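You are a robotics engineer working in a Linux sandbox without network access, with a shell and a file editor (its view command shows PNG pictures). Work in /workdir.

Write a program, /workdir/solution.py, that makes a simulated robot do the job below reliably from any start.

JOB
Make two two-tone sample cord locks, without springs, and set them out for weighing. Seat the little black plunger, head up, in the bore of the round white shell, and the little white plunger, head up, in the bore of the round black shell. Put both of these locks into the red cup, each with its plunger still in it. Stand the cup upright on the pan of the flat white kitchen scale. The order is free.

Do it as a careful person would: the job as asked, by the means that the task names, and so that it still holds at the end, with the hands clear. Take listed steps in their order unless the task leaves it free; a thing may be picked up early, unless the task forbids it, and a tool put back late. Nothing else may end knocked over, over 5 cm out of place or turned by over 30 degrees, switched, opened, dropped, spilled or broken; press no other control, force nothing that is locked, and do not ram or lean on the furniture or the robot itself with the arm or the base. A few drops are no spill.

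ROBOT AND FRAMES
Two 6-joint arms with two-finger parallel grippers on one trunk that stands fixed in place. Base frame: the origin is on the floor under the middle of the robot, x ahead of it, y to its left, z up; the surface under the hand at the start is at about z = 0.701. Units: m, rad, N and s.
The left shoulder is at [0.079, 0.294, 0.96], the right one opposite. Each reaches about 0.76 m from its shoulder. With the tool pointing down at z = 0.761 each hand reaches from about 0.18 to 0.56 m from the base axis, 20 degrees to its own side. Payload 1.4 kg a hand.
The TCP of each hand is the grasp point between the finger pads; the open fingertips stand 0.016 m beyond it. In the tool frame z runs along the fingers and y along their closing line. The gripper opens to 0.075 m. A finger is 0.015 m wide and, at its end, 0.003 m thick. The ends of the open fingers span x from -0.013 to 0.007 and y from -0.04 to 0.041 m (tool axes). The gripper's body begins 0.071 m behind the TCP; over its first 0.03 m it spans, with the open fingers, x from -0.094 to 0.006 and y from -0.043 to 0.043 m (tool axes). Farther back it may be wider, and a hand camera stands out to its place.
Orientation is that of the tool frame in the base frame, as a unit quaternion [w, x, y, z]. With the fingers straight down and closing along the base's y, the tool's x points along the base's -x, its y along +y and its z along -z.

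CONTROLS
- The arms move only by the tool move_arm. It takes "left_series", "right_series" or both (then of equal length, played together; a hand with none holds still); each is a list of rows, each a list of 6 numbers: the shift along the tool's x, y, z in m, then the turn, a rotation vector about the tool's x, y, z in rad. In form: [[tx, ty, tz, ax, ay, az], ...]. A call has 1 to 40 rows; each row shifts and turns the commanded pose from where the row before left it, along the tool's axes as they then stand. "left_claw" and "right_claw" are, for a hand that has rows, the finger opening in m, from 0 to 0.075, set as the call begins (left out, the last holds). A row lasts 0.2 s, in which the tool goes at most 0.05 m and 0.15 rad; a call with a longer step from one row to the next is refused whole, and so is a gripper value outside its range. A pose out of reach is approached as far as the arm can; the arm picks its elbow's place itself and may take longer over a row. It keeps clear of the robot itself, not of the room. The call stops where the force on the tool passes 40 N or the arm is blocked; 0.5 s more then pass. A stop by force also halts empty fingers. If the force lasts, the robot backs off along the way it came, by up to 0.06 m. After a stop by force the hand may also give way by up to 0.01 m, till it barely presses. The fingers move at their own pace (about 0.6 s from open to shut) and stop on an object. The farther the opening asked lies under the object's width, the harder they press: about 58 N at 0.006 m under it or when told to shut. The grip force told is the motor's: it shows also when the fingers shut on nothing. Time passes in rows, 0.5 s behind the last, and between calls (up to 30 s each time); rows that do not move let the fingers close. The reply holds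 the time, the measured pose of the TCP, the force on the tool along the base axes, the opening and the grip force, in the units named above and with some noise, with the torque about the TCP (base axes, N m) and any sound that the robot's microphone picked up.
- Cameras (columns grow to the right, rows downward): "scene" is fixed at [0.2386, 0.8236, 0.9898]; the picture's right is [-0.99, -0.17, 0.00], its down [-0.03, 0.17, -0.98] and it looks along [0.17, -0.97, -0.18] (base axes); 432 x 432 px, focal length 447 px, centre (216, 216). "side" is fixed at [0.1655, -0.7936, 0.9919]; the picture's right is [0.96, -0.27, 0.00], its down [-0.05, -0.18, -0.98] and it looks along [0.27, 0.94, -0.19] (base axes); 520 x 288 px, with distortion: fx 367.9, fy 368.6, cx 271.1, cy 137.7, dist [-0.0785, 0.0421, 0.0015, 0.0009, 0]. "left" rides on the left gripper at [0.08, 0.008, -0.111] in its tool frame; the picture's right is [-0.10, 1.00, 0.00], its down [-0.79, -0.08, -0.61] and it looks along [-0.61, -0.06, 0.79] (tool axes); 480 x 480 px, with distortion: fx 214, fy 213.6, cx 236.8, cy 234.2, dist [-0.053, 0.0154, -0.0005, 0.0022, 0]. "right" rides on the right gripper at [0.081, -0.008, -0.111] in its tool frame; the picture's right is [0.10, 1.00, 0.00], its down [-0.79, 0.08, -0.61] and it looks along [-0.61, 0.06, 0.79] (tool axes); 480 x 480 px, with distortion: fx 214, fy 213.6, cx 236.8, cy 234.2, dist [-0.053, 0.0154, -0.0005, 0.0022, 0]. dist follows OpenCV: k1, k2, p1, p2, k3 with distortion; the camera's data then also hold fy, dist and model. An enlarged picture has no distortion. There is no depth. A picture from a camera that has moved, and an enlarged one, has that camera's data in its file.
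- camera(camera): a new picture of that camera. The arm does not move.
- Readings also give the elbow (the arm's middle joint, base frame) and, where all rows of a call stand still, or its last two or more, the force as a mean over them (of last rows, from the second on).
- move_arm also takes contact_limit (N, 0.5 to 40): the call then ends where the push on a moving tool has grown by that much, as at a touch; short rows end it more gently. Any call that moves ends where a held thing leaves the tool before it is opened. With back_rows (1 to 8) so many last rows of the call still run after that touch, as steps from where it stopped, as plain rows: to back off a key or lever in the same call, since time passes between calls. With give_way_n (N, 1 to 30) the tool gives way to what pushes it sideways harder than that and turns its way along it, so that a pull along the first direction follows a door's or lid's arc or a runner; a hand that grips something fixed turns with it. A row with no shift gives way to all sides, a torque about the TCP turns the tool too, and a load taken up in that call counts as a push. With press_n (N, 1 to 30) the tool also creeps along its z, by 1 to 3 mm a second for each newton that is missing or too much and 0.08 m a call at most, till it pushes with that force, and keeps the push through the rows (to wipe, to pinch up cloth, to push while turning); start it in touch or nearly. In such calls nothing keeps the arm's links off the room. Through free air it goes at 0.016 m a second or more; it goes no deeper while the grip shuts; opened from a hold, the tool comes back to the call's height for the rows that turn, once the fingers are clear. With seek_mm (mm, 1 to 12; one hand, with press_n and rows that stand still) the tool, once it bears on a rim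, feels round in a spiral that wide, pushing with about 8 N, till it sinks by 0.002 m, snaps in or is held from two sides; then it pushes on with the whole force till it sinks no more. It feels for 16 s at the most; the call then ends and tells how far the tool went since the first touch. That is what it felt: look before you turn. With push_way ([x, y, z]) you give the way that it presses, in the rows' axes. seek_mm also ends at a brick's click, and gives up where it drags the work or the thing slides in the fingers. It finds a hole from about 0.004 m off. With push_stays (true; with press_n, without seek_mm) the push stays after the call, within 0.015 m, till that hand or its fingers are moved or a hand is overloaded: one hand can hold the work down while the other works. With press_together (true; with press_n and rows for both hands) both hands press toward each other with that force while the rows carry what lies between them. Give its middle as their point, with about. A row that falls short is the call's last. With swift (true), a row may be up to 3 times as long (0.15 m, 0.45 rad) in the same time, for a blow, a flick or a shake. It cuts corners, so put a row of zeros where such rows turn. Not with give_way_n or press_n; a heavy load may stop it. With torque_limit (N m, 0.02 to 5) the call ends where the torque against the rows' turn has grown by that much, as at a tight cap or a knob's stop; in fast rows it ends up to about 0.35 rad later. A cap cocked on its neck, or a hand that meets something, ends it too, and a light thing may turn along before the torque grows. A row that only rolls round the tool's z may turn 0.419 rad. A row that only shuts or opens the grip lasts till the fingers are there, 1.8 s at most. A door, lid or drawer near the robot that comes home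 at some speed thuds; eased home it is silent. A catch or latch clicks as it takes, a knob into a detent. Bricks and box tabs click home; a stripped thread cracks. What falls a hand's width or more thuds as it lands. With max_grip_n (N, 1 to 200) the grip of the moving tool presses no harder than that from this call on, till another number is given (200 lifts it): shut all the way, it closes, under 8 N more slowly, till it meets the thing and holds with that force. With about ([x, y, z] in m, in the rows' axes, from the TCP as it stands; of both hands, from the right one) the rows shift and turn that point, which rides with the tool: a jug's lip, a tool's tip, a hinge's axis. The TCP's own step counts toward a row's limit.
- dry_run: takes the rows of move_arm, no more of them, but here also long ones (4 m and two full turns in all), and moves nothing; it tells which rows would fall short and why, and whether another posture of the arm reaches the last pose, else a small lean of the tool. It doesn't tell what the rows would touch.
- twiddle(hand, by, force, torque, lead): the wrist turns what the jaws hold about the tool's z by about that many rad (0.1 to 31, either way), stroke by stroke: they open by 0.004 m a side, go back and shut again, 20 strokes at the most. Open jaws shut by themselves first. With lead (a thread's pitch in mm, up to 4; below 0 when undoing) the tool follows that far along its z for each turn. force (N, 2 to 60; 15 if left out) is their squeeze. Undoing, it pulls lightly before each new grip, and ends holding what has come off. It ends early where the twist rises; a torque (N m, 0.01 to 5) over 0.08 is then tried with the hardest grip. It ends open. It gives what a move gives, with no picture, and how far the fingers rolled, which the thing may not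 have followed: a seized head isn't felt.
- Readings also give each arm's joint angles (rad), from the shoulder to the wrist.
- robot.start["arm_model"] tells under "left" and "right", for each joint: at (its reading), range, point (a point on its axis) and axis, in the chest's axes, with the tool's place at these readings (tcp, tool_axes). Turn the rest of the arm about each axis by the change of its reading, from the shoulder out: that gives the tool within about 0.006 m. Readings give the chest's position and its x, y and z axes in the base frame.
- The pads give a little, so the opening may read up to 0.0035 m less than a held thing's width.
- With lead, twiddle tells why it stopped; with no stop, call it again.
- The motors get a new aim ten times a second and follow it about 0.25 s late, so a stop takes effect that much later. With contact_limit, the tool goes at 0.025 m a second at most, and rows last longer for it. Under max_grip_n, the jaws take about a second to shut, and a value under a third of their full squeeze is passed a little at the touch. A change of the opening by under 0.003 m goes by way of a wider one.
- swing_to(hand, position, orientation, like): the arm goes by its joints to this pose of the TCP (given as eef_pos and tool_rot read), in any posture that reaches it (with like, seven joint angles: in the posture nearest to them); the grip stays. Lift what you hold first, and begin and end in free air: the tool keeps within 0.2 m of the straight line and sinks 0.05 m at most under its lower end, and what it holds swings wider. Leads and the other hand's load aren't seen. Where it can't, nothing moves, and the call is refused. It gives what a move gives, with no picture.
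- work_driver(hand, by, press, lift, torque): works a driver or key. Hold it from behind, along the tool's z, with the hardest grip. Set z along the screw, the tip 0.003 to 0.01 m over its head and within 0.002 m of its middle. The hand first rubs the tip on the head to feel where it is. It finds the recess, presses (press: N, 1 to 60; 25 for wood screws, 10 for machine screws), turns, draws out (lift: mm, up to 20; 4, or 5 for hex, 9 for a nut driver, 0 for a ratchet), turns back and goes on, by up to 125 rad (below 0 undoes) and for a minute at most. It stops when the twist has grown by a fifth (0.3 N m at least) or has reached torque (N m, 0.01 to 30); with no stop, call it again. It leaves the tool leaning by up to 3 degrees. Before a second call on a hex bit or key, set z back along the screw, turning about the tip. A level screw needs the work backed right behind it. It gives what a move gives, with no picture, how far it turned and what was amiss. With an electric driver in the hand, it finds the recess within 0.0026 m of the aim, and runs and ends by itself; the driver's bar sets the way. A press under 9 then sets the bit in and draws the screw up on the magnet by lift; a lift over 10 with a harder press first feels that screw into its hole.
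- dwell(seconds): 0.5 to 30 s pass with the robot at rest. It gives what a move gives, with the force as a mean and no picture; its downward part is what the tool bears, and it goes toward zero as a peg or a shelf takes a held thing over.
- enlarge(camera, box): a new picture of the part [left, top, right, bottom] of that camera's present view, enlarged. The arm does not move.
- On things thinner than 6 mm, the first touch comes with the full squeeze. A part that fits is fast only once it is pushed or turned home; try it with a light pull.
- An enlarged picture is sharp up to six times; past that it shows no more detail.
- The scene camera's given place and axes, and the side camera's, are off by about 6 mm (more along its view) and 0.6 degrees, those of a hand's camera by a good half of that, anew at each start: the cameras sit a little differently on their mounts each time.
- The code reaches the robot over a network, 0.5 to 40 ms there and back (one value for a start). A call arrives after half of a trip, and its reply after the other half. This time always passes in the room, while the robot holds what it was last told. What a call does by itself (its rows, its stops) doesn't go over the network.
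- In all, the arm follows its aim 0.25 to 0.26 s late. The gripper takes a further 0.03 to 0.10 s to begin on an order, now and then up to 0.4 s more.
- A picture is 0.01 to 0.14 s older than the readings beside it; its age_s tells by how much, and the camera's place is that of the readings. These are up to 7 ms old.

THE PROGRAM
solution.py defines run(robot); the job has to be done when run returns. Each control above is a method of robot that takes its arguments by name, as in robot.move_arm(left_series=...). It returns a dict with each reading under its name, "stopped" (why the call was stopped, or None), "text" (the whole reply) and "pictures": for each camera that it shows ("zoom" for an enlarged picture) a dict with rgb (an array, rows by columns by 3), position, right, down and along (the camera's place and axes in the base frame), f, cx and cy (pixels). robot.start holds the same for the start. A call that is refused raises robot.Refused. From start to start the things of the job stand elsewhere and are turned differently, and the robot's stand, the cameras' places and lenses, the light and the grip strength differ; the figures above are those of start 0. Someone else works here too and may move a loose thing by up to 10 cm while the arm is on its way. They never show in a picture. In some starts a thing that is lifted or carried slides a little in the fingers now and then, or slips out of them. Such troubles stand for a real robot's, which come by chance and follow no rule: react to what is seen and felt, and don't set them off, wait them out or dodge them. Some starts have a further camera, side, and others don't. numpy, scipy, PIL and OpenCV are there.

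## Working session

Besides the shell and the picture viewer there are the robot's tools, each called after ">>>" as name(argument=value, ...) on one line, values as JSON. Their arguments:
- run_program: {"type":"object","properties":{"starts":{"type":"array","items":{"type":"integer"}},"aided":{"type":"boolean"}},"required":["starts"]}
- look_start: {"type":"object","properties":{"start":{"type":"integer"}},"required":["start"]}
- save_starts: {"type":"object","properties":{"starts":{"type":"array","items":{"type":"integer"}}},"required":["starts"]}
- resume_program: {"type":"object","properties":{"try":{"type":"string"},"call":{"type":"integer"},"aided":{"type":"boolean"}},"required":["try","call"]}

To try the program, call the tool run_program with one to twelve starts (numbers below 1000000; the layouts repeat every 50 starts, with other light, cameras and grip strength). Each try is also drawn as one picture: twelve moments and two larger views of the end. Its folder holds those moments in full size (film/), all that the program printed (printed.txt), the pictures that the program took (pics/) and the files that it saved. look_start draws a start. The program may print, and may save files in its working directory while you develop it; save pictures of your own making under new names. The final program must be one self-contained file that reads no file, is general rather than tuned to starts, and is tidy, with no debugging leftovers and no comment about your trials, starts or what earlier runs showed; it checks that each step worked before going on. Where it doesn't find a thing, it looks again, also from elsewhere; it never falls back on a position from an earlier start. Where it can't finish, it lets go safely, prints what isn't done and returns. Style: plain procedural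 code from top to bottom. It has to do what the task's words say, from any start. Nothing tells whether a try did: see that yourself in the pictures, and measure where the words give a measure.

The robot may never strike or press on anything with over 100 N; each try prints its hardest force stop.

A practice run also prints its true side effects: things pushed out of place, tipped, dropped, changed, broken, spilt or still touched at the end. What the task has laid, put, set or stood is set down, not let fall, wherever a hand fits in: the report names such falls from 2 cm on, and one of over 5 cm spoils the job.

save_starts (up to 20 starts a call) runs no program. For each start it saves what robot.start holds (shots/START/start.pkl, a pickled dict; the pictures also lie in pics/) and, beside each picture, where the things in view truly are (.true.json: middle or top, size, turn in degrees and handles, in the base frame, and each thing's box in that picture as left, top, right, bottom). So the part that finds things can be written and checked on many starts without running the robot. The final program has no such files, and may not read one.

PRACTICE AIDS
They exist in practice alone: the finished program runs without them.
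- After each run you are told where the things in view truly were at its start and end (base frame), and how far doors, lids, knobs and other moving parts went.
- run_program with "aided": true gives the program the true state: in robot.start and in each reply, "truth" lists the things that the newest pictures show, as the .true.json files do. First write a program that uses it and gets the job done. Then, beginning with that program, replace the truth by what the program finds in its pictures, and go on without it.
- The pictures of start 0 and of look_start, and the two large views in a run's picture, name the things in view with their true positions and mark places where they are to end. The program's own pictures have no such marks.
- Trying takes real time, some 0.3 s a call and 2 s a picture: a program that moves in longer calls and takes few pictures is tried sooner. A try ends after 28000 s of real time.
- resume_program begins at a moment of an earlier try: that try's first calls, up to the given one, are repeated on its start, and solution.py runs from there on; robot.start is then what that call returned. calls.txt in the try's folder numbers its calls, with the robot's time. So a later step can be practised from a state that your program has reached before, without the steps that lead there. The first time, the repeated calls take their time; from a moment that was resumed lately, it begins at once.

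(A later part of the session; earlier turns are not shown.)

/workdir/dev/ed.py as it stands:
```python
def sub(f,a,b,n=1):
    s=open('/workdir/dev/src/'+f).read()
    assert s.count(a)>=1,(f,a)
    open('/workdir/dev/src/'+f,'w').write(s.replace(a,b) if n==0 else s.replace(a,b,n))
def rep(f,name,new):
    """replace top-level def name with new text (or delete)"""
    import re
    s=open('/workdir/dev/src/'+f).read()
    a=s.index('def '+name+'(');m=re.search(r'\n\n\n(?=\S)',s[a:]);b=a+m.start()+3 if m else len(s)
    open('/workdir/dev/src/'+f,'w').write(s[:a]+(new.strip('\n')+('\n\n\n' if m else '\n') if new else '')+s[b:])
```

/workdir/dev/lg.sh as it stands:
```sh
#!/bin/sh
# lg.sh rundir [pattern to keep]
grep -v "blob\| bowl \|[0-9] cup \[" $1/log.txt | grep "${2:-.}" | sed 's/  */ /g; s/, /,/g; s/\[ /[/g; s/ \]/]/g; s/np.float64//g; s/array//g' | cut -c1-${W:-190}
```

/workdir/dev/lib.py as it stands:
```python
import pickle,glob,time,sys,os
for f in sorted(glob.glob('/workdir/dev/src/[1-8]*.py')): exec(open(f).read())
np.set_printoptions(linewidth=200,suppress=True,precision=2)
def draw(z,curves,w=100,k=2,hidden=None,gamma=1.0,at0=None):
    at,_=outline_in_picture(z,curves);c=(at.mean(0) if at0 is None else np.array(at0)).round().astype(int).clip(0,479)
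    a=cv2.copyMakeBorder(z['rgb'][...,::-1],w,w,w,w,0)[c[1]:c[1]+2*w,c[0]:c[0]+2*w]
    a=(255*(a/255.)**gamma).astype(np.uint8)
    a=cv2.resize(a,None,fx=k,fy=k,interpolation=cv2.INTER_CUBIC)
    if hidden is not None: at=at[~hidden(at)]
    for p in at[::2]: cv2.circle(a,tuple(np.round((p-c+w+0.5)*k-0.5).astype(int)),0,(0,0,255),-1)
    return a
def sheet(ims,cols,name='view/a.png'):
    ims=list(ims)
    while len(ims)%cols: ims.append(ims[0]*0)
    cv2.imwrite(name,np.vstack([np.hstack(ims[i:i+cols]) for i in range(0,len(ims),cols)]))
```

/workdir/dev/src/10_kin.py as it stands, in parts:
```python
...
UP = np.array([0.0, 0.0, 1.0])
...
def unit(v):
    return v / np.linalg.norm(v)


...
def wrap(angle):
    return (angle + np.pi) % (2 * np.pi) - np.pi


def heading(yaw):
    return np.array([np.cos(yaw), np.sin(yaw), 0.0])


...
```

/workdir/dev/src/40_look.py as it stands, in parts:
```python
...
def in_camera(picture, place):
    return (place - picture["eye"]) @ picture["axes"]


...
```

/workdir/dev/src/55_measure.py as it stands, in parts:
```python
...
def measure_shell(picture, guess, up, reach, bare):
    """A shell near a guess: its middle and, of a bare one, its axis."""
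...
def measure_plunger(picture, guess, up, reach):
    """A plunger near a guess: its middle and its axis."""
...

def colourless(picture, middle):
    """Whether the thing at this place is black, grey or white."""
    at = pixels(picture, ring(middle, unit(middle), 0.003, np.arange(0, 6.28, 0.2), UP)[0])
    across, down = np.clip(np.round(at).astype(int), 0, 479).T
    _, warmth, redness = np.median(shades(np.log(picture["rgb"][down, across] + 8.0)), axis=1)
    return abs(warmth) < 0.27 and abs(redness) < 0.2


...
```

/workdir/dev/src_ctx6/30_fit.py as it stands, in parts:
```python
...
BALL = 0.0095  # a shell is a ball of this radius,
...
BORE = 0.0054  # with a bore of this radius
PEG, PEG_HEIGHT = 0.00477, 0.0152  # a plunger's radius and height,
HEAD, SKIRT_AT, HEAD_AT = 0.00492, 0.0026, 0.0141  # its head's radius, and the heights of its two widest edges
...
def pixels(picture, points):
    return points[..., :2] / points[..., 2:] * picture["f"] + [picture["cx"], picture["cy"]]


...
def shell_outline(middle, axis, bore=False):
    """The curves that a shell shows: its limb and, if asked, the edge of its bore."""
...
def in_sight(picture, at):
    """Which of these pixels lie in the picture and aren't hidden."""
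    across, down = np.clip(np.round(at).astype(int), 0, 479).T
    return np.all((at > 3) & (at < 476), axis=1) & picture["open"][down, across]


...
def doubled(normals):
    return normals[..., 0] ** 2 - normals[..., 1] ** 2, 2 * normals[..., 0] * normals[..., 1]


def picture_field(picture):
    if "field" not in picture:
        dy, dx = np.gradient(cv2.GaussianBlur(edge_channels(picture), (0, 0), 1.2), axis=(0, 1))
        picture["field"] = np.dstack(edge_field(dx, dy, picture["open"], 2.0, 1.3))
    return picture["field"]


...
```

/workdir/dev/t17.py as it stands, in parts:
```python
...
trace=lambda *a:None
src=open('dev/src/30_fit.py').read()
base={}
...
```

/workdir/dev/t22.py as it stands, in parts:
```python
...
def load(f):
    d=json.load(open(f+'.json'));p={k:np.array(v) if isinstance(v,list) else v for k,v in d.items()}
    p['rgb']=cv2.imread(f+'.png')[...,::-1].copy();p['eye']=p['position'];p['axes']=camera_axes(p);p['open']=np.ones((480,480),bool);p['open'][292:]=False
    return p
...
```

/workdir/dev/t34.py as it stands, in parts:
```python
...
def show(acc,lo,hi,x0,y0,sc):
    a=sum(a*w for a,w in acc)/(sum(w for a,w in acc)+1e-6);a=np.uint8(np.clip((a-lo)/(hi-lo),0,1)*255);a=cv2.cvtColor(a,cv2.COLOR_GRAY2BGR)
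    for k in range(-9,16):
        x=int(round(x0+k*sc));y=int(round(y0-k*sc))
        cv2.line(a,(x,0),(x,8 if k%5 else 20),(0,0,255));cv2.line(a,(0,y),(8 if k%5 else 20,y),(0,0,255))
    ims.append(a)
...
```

```bash
cd /workdir
for s in 0 2 4 7 8; do echo == $s; W=230 dev/lg.sh runs/043_start$s "SCALE\|MOVE CUP\|pinch\|cup lifted\|cup over\|cup down\|cup set\|sank\|OFF\|STOP" | sed -n '/SCALE/,$p' | head -24 | sed 's/pl\[[^]]*\]\/[0-9]* //g'; done
```

```text
== 0
227.1 #100 SCALE 1.704 left [0.64 0.09 0.77 -0.6 0.75 0.16]
242.4 #100 MOVE CUP [0.65 0.12 0.72] 1.694 left [0.45 0.11 0.75 -0.52 0.75 0.16] [0.64 0.09 0.77 -0.6 0.75 0.16]
253.6 #102 pinch miss [1. -2.6 0.9]
256.7 #102 pinched 5.000
256.7 #102 TRUTH pinched sh[470,146,715]/2 re[451,148,735]/2 sh[450,149,714]/2
258.0 #102 TRUTH cup lifted sh[469,146,761]/1 re[451,147,782]/1 sh[450,148,761]/1
260.4 #103 TRUTH cup over sh[653,121,758]/2 re[635,124,779]/2 sh[634,125,758]/2
262.9 #104 sank 14.455 [650.97 123.25 785.72]
264.6 #104 sank 0.366 [657.52 120.67 785.49]
264.6 #104 TRUTH cup down sh[663,118,733]/2 re[644,121,753]/2 sh[644,121,732]/2
268.3 #104 TRUTH cup set sh[635,110,731]/0 re[619,118,752]/0 sh[613,119,731]/0
270.0 #105 OFF True [-39. 8. 3.] [0.27 -0.23 57.]
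270.0 #105 SCALE 1.682 left [0.66 0.16 0.77 0.01 0.85 -0.16]
286.1 #106 OFF True [-38. 7. 2.] [0.37 -0.21 57.]
286.1 #106 MOVE CUP [0.65 0.12 0.72] 1.664 left [0.64 0.16 0.77 -0. 0.85 -0.16] [0.66 0.16 0.77 0. 0.85 -0.16]
298.1 #108 pinch miss [3.4 0. 3.8]
301.3 #108 pinched 4.800
301.3 #108 TRUTH pinched sh[637,111,733]/2 re[621,119,753]/2 sh[615,118,732]/2
302.2 #108 TRUTH cup lifted sh[633,112,755]/2 re[617,120,776]/2 sh[612,119,755]/2
303.4 #109 TRUTH cup over sh[659,112,763]/3 re[643,120,783]/3 sh[638,119,763]/3
305.9 #110 sank 18.872 [653.17 121.58 786.97]
307.6 #110 sank 1.122 [658.61 119.56 785.84]
307.6 #110 TRUTH cup down sh[663,111,734]/3 re[647,119,754]/3 sh[642,118,733]/3
311.2 #110 TRUTH cup set sh[636,132,731]/0 re[623,131,752]/0 sh[604,139,731]/0
== 2
278.3 #117 SCALE 2.473 left [0.68 0.08 0.77 -0.43 0.92 0.16]
293.6 #117 MOVE CUP [0.69 0.14 0.72] 2.395 left [0.5 0.11 0.75 -0.47 0.92 0.16] [0.68 0.1 0.77 -0.41 0.92 0.16]
304.1 #119 pinch miss [0.9 -1.2 2.6]
307.4 #119 pinched 5.300
307.4 #119 TRUTH pinched sh[526,140,715]/2 re[511,142,735]/2 sh[501,146,714]/2
308.7 #119 TRUTH cup lifted sh[528,139,763]/2 re[513,141,784]/2 sh[503,145,762]/2
310.9 #120 TRUTH cup over sh[699,120,766]/3 re[684,121,787]/3 sh[673,125,767]/3
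313.4 #121 sank 14.532 [687.17 134.18 781.68]
315.2 #121 sank 5.173 [692.36 132.36 776.45]
315.2 #121 TRUTH cup down sh[705,119,733]/3 re[691,120,753]/3 sh[680,123,732]/3
318.9 #121 TRUTH cup set sh[689,111,731]/0 re[678,118,752]/0 sh[663,122,731]/0
320.8 #122 OFF True [-25. 2. -6.] [0.36 0.34 57.]
== 4
226.4 #98 SCALE 1.307 left [0.62 0.12 0.77 -0.69 0.75 0.16]
240.2 #98 MOVE CUP [0.65 0.17 0.72] 1.314 left [0.46 0.15 0.75 -0.41 0.75 0.16] [0.63 0.13 0.77 -0.52 0.75 0.16]
250.2 #100 pinch miss [0.6 -0.3 1.3]
253.5 #100 pinched 4.900
253.5 #100 TRUTH pinched sh[473,209,714]/1 re[469,192,735]/1 sh[467,183,714]/1
254.9 #100 TRUTH cup lifted sh[471,209,760]/1 re[468,192,780]/1 sh[466,183,759]/1
257.1 #101 TRUTH cup over sh[645,182,761]/2 re[640,165,781]/2 sh[637,157,760]/2
259.6 #102 sank 16.681 [645.27 165.37 784.88]
261.3 #102 sank 2.499 [651.03 163.61 782.49]
261.3 #102 TRUTH cup down sh[654,179,732]/1 re[649,163,753]/1 sh[646,154,732]/1
265.4 #102 TRUTH cup set sh[641,178,731]/0 re[635,162,752]/0 sh[631,153,731]/0
267.1 #103 OFF True [-25. 2. 2.] [0.45 -0.27 57.]
== 7
256.2 #118 SCALE 1.724 left [0.63 0.08 0.77 -0.76 0.75 0.16]
270.7 #118 MOVE CUP [0.65 0.12 0.72] 1.626 left [0.45 0.11 0.75 -0.53 0.75 0.16] [0.63 0.08 0.77 -0.6 0.75 0.16]
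280.2 #120 pinch miss [2.4 -0.9 0.3]
283.6 #120 pinched 5.400
283.6 #120 TRUTH pinched sh[466,140,715]/44 re[456,142,734]/1 sh[448,145,714]/1
285.0 #120 TRUTH cup lifted sh[466,139,761]/45 re[456,141,780]/1 sh[448,145,759]/1
287.5 #121 TRUTH cup over sh[649,111,752]/2 re[636,115,773]/2 sh[628,120,752]/2
290.0 #122 sank 11.598 [650.38 113.27 790.15]
291.8 #122 sank -0.083 [655.84 110.81 790.24]
291.8 #122 TRUTH cup down sh[659,107,733]/2 re[645,111,753]/2 sh[638,116,732]/2
295.5 #122 TRUTH cup set sh[622,107,731]/0 re[614,116,752]/0 sh[596,125,731]/0
297.3 #123 OFF True [-42. 6. 5.] [0.37 -0.26 57.]
297.3 #123 SCALE 1.603 left [0.65 0.15 0.77 -0. 0.85 -0.16]
311.5 #124 OFF True [-44. 7. 6.] [0.4 -0.19 57.]
311.5 #124 MOVE CUP [0.65 0.12 0.72] 1.621 left [0.63 0.15 0.77 -0.01 0.85 -0.16] [0.65 0.15 0.77 -0. 0.85 -0.16]
323.6 #126 pinch miss [3.7 1.9 3.3]
326.7 #126 pinched 5.000
326.7 #126 TRUTH pinched sh[623,108,732]/2 re[614,116,753]/2 sh[597,123,732]/2
327.7 #126 TRUTH cup lifted sh[621,108,755]/2 re[613,116,776]/2 sh[596,124,755]/2
328.9 #127 TRUTH cup over sh[646,110,756]/3 re[638,118,777]/3 sh[621,125,756]/3
331.5 #128 sank 11.108 [651.23 117.11 790.55]
333.3 #128 sank 0.260 [655.94 114.33 790.34]
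333.3 #128 TRUTH cup down sh[655,108,734]/4 re[646,116,754]/4 sh[629,123,732]/4
337.4 #128 TRUTH cup set sh[625,125,731]/0 re[617,130,752]/0 sh[598,136,731]/0
== 8
295.6 #119 SCALE 1.336 left [0.63 0.13 0.77 -0.52 0.75 0.16]
310.2 #119 MOVE CUP [0.65 0.17 0.72] 1.430 left [0.46 0.15 0.75 -0.42 0.75 0.16] [0.64 0.14 0.77 -0.51 0.75 0.16]
320.0 #121 pinch miss [0.2 -0.7 1.1]
323.3 #121 pinched 4.900
323.3 #121 TRUTH pinched sh[469,189,714]/1 re[451,189,735]/1 sh[441,189,714]/1
324.7 #121 TRUTH cup lifted sh[469,188,760]/1 re[451,188,781]/1 sh[441,188,760]/1
326.9 #122 TRUTH cup over sh[648,171,765]/2 re[631,173,785]/2 sh[620,174,764]/2
329.4 #123 sank 15.703 [653.98 174. 785.71]
331.1 #123 sank 6.848 [658.37 172.91 778.94]
332.8 #123 sank -0.345 [661.8 171.82 779.34]
332.8 #123 TRUTH cup down sh[660,168,734]/4 re[641,170,754]/4 sh[632,171,732]/4
336.5 #123 TRUTH cup set sh[600,167,731]/0 re[604,172,752]/0 sh[585,177,731]/0
338.3 #124 OFF True [-50. 8. -5.] [1.03 -0.63 56.99]
338.3 #124 SCALE 1.429 left [0.65 0.21 0.77 0.24 0.75 -0.16]
352.9 #125 OFF True [-50. 8. -4.] [0.99 -0.66 56.99]
352.9 #125 MOVE CUP [0.65 0.17 0.72] 1.436 left [0.63 0.21 0.77 0.08 0.75 -0.16] [0.65 0.21 0.77 0.24 0.75 -0.16]
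365.9 #127 pinch miss [-0.5 0.8 0.9]
369.0 #127 pinched 5.200
369.0 #127 TRUTH pinched sh[600,168,732]/2 re[603,173,753]/2 sh[584,178,731]/2
369.9 #127 TRUTH cup lifted sh[596,170,754]/1 re[599,174,775]/1 sh[580,180,754]/1
371.3 #128 TRUTH cup over sh[631,165,767]/3 re[633,170,788]/3 sh[614,172,766]/3
373.8 #129 sank 17.674 [654.63 170.19 788.41]
375.5 #129 sank 8.331 [657.43 169.81 780.25]
377.3 #129 sank -0.069 [662.34 169.16 780.55]
```

```bash
cd /workdir; python3 -c "
import pickle,collections
L=pickle.load(open('dev/layouts.pkl','rb'))
print(collections.Counter(t['name'] for l in L.values() for t in l))
"; grep -l "layouts.pkl" dev/*.py; W=200 dev/lg.sh runs/043_start6 "SEAT\|SHIFT\|set down\|TRUTH down\|TRUTH set\|sank" | head -20; grep -h "SEAT\|SHIFT\|PUSH\|FILL" runs/043_start[02478]/log.txt | cut -c1-100 | head -40
```

```text
Counter({'cord lock': 306, 'cord lock plunger': 100, 'shell bore': 100, 'cord lock shell': 100, 'captive push button': 79, 'red cup for rejects': 50, 'kitchen scale pan': 50, 'plastic box': 4, 'bowl of soapy water': 2, 'kitchen scale tare button': 2, 'kitchen scale': 2, 'parts scoop': 1})
dev/lay.py
dev/t10.py
dev/t12.py
dev/t13.py
dev/t21.py
dev/t24.py
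dev/t26.py
dev/t27.py
dev/t29.py
dev/t30.py
dev/t32.py
 25.0 #33 SEAT black 3.520 right -0.100
 25.0 #33 SHIFT ('plunger','white') [0.34 0.01 0.7] 1.320 left 0.700
 68.4 #39 set down ('plunger','white') [0.34 0.01 0.71 -0.8 0.49 0.]
 73.5 #39 sank 13.097 [337.81 12. 709.55]
 75.2 #39 sank -0.050 [338.07 11.68 709.6]
 75.2 #39 TRUTH down pl[272,-10,709]/0 pl[354,16,709]/13 sh[411,72,709]/0 re[515,93,734]/0 sh[353,225,709]/0
 77.9 #39 TRUTH set pl[272,-10,709]/0 pl[358,8,706]/89 sh[411,72,709]/0 re[515,93,734]/0 sh[353,225,709]/0
 77.9 #39 SEAT black 0.794 left 0.100
163.6 #82 SEAT black inf left -0.200
163.6 #82 SHIFT ('plunger','white') [0.34 0.01 0.7] 3.371 left 0.500
173.7 #86 SEAT black inf left -0.200
173.7 #86 SHIFT ('plunger','white') [0.34 0.01 0.7] inf left -0.300
173.7 #86 SEAT black inf left -0.200
173.7 #86 SHIFT ('plunger','white') [0.34 0.01 0.7] inf left -0.300
173.7 #86 SEAT black inf left -0.200
173.7 #86 SHIFT ('plunger','white') [0.34 0.01 0.7] inf left -0.300
173.7 #86 SEAT black inf left -0.200
173.7 #86 SHIFT ('plunger','white') [0.34 0.01 0.7] inf left -0.300
173.7 #86 SEAT black inf left -0.200
173.7 #86 SHIFT ('plunger','white') [0.34 0.01 0.7] inf left -0.300
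 23.1 #29 SEAT black 0.801 right 0.200
 85.5 #45 PUSH ('shell', 'black') 0.281 left 0.000
120.2 #55 FILL black 0.338 left 0.550
145.5 #65 SEAT white 0.113 left 0.000
180.6 #81 PUSH ('shell', 'white') 0.004 left 0.000
200.3 #91 FILL white 0.018 left 0.270
 22.1 #28 SEAT black 3.104 left 0.300
 22.1 #28 SHIFT ('shell', 'black') [ 0.33 -0.03  0.7 ] 0.806 left 0.500
 79.6 #38 SEAT black 0.203 right 0.000
128.8 #53 PUSH ('shell', 'black') 0.065 right 0.000
156.7 #69 FILL black 0.269 left 0.550
188.0 #78 SEAT white 0.187 left 0.100
229.8 #97 PUSH ('shell', 'white') 0.168 left 0.100
250.9 #108 FILL white 0.081 left 0.270
 24.6 #27 SEAT black 0.081 left 0.000
 84.1 #46 PUSH ('shell', 'black') 0.081 left 0.000
103.7 #53 FILL black 1.195 left 0.550
133.2 #62 SEAT white 0.553 left 0.100
173.6 #77 PUSH ('shell', 'white') 0.234 left 0.000
191.6 #85 FILL white 1.000 left 0.270
 24.2 #28 SEAT black 0.129 left 0.100
117.0 #65 PUSH ('shell', 'black') 0.000 left 0.000
132.0 #69 FILL black 0.087 left 0.550
154.1 #76 SEAT white 1.284 left -0.100
202.2 #94 PUSH ('shell', 'white') 0.803 left -0.100
220.4 #102 FILL white 0.763 left 0.270
 22.8 #28 SEAT black 4.097 left 0.300
 22.8 #28 SHIFT ('shell', 'black') [0.33 0.01 0.7 ] 1.425 left 0.700
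 79.0 #36 SEAT black 0.326 right 0.100
148.1 #64 PUSH ('shell', 'black') 0.133 right 0.100
166.5 #71 FILL black 0.833 left 0.550
198.4 #81 SEAT white 0.900 left 0.000
242.9 #99 PUSH ('shell', 'white') 1.137 left 0.000
266.1 #110 FILL white 0.771 left 0.270
```

```bash
cd /workdir; W=200 dev/lg.sh runs/043_start6 | sed -n '/SHIFT/,/TRUTH set/p' | head -24; cat > dev/t38.py <<'E'
exec(open('/workdir/dev/lib.py').read())
D=pickle.load(open('dev/yaw.pkl','rb'))
R=[]
for d in D:
    v=d['picture']['eye']-d['part']['place'];dist=np.linalg.norm(v)
    if dist>0.2: continue
    h=unit(v*[1,1,0]);u=d['part']['up']
    R.append((d['part']['kind']=='shell',d['tone']=='white',np.degrees(np.arccos(v[2]/dist)),57*u@h,57*u@np.cross(UP,h)))
R=np.array(R)
for k in (0,1):
  for w in (0,1):
    for lo,hi in((0,22),(22,32),(32,42),(42,55),(55,90)):
        m=(R[:,0]==k)&(R[:,1]==w)&(R[:,2]>=lo)&(R[:,2]<hi)
        if m.any(): print(['pl','sh'][k],'bw'[w],lo,m.sum(),R[m,3:].mean(0),R[m,3:].std(0))
E
python3 dev/t38.py
```

```text
 25.0 #33 SHIFT ('plunger','white') [0.34 0.01 0.7] 1.320 left 0.700
 52.6 #33 HAND left [0.35 0.13 0.7] [([-4. ,1.4,-4.9]),([-4. ,1.4,-4.3]),([-4. ,1.4,-4.3])]
 52.6 #33 over left ('plunger','white') 0.090 0.340 [0.44 -0.14 0.71 -0.71 0.7 0.]
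 56.2 #34 over left ('plunger','white') 0.040 0.257 [0.43 -0.15 0.71 -0.73 0.7 0.]
 59.0 #35 miss [13.31 -2.37 38.44] [-5.66 7.46 56.22] 0.839
 60.2 #36 miss [4.01 0.68 10.52] [-5.51 6.79 56.33] 0.701
 61.3 #37 miss [0.81 0.44 0.93] [-5.87 7.47 56.2] 0.720
 63.0 #38 miss [0.88 0.1 -0.63] [-8.45 10.01 55.47] 0.760
 65.7 #38 grip 8.500
 68.4 #38 TRUTH lifted pl[272,-10,709]/0 pl[442,-136,724]/2 sh[411,72,709]/0 re[515,93,734]/0 sh[353,225,709]/0
 68.4 #39 held [-0.21 0. 14.53] [0.22 0.08 14.21 0.72] 0.789
 68.4 #39 set down ('plunger','white') [0.34 0.01 0.71 -0.8 0.49 0.]
 73.5 #39 sank 13.097 [337.81 12. 709.55]
 75.2 #39 sank -0.050 [338.07 11.68 709.6]
 75.2 #39 TRUTH down pl[272,-10,709]/0 pl[354,16,709]/13 sh[411,72,709]/0 re[515,93,734]/0 sh[353,225,709]/0
 77.9 #39 TRUTH set pl[272,-10,709]/0 pl[358,8,706]/89 sh[411,72,709]/0 re[515,93,734]/0 sh[353,225,709]/0
163.6 #82 SHIFT ('plunger','white') [0.34 0.01 0.7] 3.371 left 0.500
163.6 #82 over left ('plunger','white') 0.040 2.871 [0.42 0.05 0.71 -0.45 0.5 0.]
173.7 #86 over left ('plunger','white') 0.090 inf [0.42 0.05 0.71 -2.4 0.5 0.]
173.7 #86 SEAT black inf left -0.200
173.7 #86 SHIFT ('plunger','white') [0.34 0.01 0.7] inf left -0.300
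173.7 #86 over left ('plunger','white') 0.090 inf [0.42 0.05 0.71 -2.4 -0.3 0.]
173.7 #86 SEAT black inf left -0.200
173.7 #86 SHIFT ('plunger','white') [0.34 0.01 0.7] inf left -0.300
pl b 0 2 [ 0.64 -0.48] [0.03 0.12]
pl b 22 49 [ 1.68 -0.16] [0.5  0.23]
pl b 32 68 [ 1.85 -0.12] [0.65 0.16]
pl w 0 1 [1.48 0.13] [0. 0.]
pl w 22 11 [1.46 0.23] [1.93 0.38]
pl w 32 41 [3.07 0.04] [1.05 0.38]
pl w 42 62 [ 4.45 -0.48] [0.89 0.25]
pl w 55 4 [ 6.93 -0.35] [2.44 0.45]
sh b 22 12 [1.45 0.12] [0.64 0.69]
sh b 32 5 [1.59 0.35] [0.21 0.42]
sh b 42 3 [ 3.03 -0.42] [0.03 0.13]
sh b 55 7 [ 2.05 -0.21] [0.5  0.31]
sh w 0 15 [ 0.03 -0.38] [0.45 0.61]
sh w 22 16 [1.15 0.07] [0.47 0.49]
sh w 32 2 [1.32 0.66] [0.05 0.03]
```

```bash
cd /workdir; cp -r dev/src dev/src_ctx7; python3 - <<'E'
exec(open('/workdir/dev/ed.py').read())
sub('55_measure.py','''def colourless(''','''def hole_lines(kind):
    """The lines round one end of a part's cord hole, which runs along x, and how far each may face away and still show."""
    if kind == "shell":
        y, z = HOLE * np.cos(np.linspace(0, 2 * np.pi, 48)), HOLE_AT + HOLE * np.sin(np.linspace(0, 2 * np.pi, 48))
        return [(np.column_stack([np.sqrt(BALL ** 2 - y ** 2 - z ** 2), y, z]), 0.15)]
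    arch, jamb = np.linspace(0, np.pi, 24), np.linspace(-0.0026, 0.0018, 10, endpoint=False)
    y, z = 0.0031 * np.r_[np.ones(10), np.cos(arch), -np.ones(10)], np.r_[jamb, 0.0018 + 0.0038 * np.sin(arch), jamb[::-1]]
    barb = np.array([[0.0044, 0.0015, -0.0044], [0.0059, 0.0015, -0.0044], [0.0059, -0.0015, -0.0044], [0.0044, -0.0015, -0.0044]])
    return [(np.column_stack([np.sqrt(PEG ** 2 - y ** 2), y, z]), 0.0), (np.linspace(barb[:-1], barb[1:], 8, axis=1).reshape(-1, 3), 0.3)]


def edge_support(picture, line, shown):
    """Along how many pixels of a line's shown points an edge runs, less a share of those where none does."""
    at = pixels(picture, line)
    steps = np.gradient(at, axis=0)
    seen = shown & in_sight(picture, at)
    across, down = np.round(at[seen]).astype(int).T
    lengths = np.linalg.norm(steps[seen], axis=1)
    normals = steps[seen][:, ::-1] * [1, -1] / lengths[:, None]
    return ((picture_field(picture)[down, across] * np.column_stack(doubled(normals))).sum(axis=1) - 0.37) @ lengths


def measure_hole(picture, kind, place, up=UP):
    """How clearly a part's cord hole shows, and its heading."""
    middle, axis = in_camera(picture, place), up @ picture["axes"]
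    limb, yaws, scores = shell_outline(middle, axis)[0][0], np.radians(np.arange(0, 360, 3)), []
    for yaw in yaws:
        across = unit(np.cross(axis, heading(yaw) @ picture["axes"]))
        frame, score = np.array([np.cross(across, axis), across, axis]), 0.0
        for line, slack in hole_lines(kind):
            outward = line * [1, 1, kind == "shell"]
            score += edge_support(picture, middle + line @ frame, outward @ frame @ unit(middle) < slack * np.linalg.norm(outward, axis=1))
        if kind == "shell":  # the hole cuts a piece out of the limb
            x, y, z = frame @ (limb - middle).T
            score -= edge_support(picture, limb, (x > 0) & (np.hypot(y, z - HOLE_AT) < HOLE))
        scores.append(score * middle[2] / picture["f"])
    scores = np.reshape(scores, (2, -1)).sum(axis=0)
    yaw = yaws[scores.argmax()]
    return scores.max() - scores[np.abs(half_wrap(yaws[:len(scores)] - yaw)) > 0.3].max(), yaw


def colourless(''')
sub('10_kin.py','''def heading(''','''def half_wrap(angle):
    """The least turn between two lines."""
    return wrap(2 * angle) / 2


def heading(''')
sub('30_fit.py','''PEG, PEG_HEIGHT =''','''HOLE, HOLE_AT = 0.0033, 0.0011  # its cord hole's radius, and its height over the middle
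PEG, PEG_HEIGHT =''')
E
cat > dev/t39.py <<'E'
exec(open('/workdir/dev/lib.py').read())
D=pickle.load(open('dev/yaw.pkl','rb'))
def near(d): return np.linalg.norm(d['part']['place']-d['picture']['eye'])
def relyaw(d):
    v=d['picture']['eye']-d['part']['place'];return np.degrees(wrap(2*(d['yaw']-np.arctan2(v[1],v[0])))/2)
seen=set();R=[];t0=time.time()
for d in D:
    k=(d['run'],d['j'],int(relyaw(d)//6),int(near(d)//0.015))
    if k in seen or near(d)>0.25: continue
    seen.add(k);p=d['picture'];kind=d['part']['kind']
    m=measure_shell(p,d['part']['place'],UP,0.003,True) if kind=='shell' else measure_plunger(p,d['part']['place'],UP,0.003)
    if m is None: print('none',d['run'],d['i']);continue
    r=[]
    for up in (m['up'],UP):
        c,y=measure_hole(p,kind,m['place'],up);r+=[1000*c,np.degrees(half_wrap(y-d['yaw']))]
    R.append((kind=='shell',d['tone']=='white',near(d)*1000,relyaw(d),*r));p.pop('field');p.pop('channels')
R=np.array(R);print(time.time()-t0,len(R))
for k in(0,1):
  for w in (0,1):
    for lo,hi in((0,210),(210,250)):
      m=(R[:,0]==k)&(R[:,1]==w)&(R[:,2]>=lo)&(R[:,2]<hi)
      for c in (4,6):
        bad=np.abs(R[m,c+1])>8;print(['pl','sh'][k],'bw'[w],lo,m.sum(),'bad margins',R[m,c][bad],'good low',np.sort(R[m,c][~bad])[:6],'err',R[m,c+1][~bad].mean().round(1),R[m,c+1][~bad].std().round(1))
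E
python3 dev/t39.py
```

```text
35.75809144973755 147
pl b 0 28 bad margins [] good low [2.9  3.22 3.54 3.54 3.7  4.01] err 0.4 0.8
pl b 0 28 bad margins [] good low [2.63 2.67 2.68 2.94 3.12 3.23] err 0.2 1.0
pl b 210 10 bad margins [] good low [2.06 2.94 3.36 3.64 3.71 3.94] err 0.5 0.9
pl b 210 10 bad margins [] good low [2.07 2.44 2.55 2.76 3.29 3.56] err 0.5 1.4
pl w 0 35 bad margins [1.13 0.91] good low [0.51 2.69 2.93 3.03 3.29 3.89] err 0.3 1.7
pl w 0 35 bad margins [0.58 0.82] good low [0.42 0.9  1.18 1.48 2.49 2.69] err 0.1 2.0
pl w 210 10 bad margins [] good low [1.46 1.66 1.93 3.58 3.7  4.14] err 0.4 1.7
pl w 210 10 bad margins [] good low [1.68 2.49 2.63 3.07 3.45 4.07] err 1.0 1.8
sh b 0 16 bad margins [0.43] good low [1.09 1.33 1.36 2.3  3.43 3.59] err 1.0 1.5
sh b 0 16 bad margins [0.11 0.04 0.12 0.66] good low [1.53 1.92 3.46 5.65 5.9  6.04] err 0.5 1.3
sh b 210 11 bad margins [0.24] good low [0.86 2.98 3.15 5.12 5.84 6.97] err 1.3 2.4
sh b 210 11 bad margins [0.57 0.83 0.59] good low [0.47 4.95 5.78 5.81 6.19 6.67] err 0.9 2.5
sh w 0 25 bad margins [] good low [1.08 1.11 2.88 3.52 4.77 5.49] err 0.9 1.1
sh w 0 25 bad margins [] good low [0.31 0.76 2.86 3.27 4.6  5.28] err 1.0 1.1
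sh w 210 12 bad margins [] good low [1.56 2.53 2.61 4.69 5.52 5.6 ] err 0.4 1.5
sh w 210 12 bad margins [] good low [0.98 1.4  2.62 5.28 5.62 5.62] err 0.7 1.1
```

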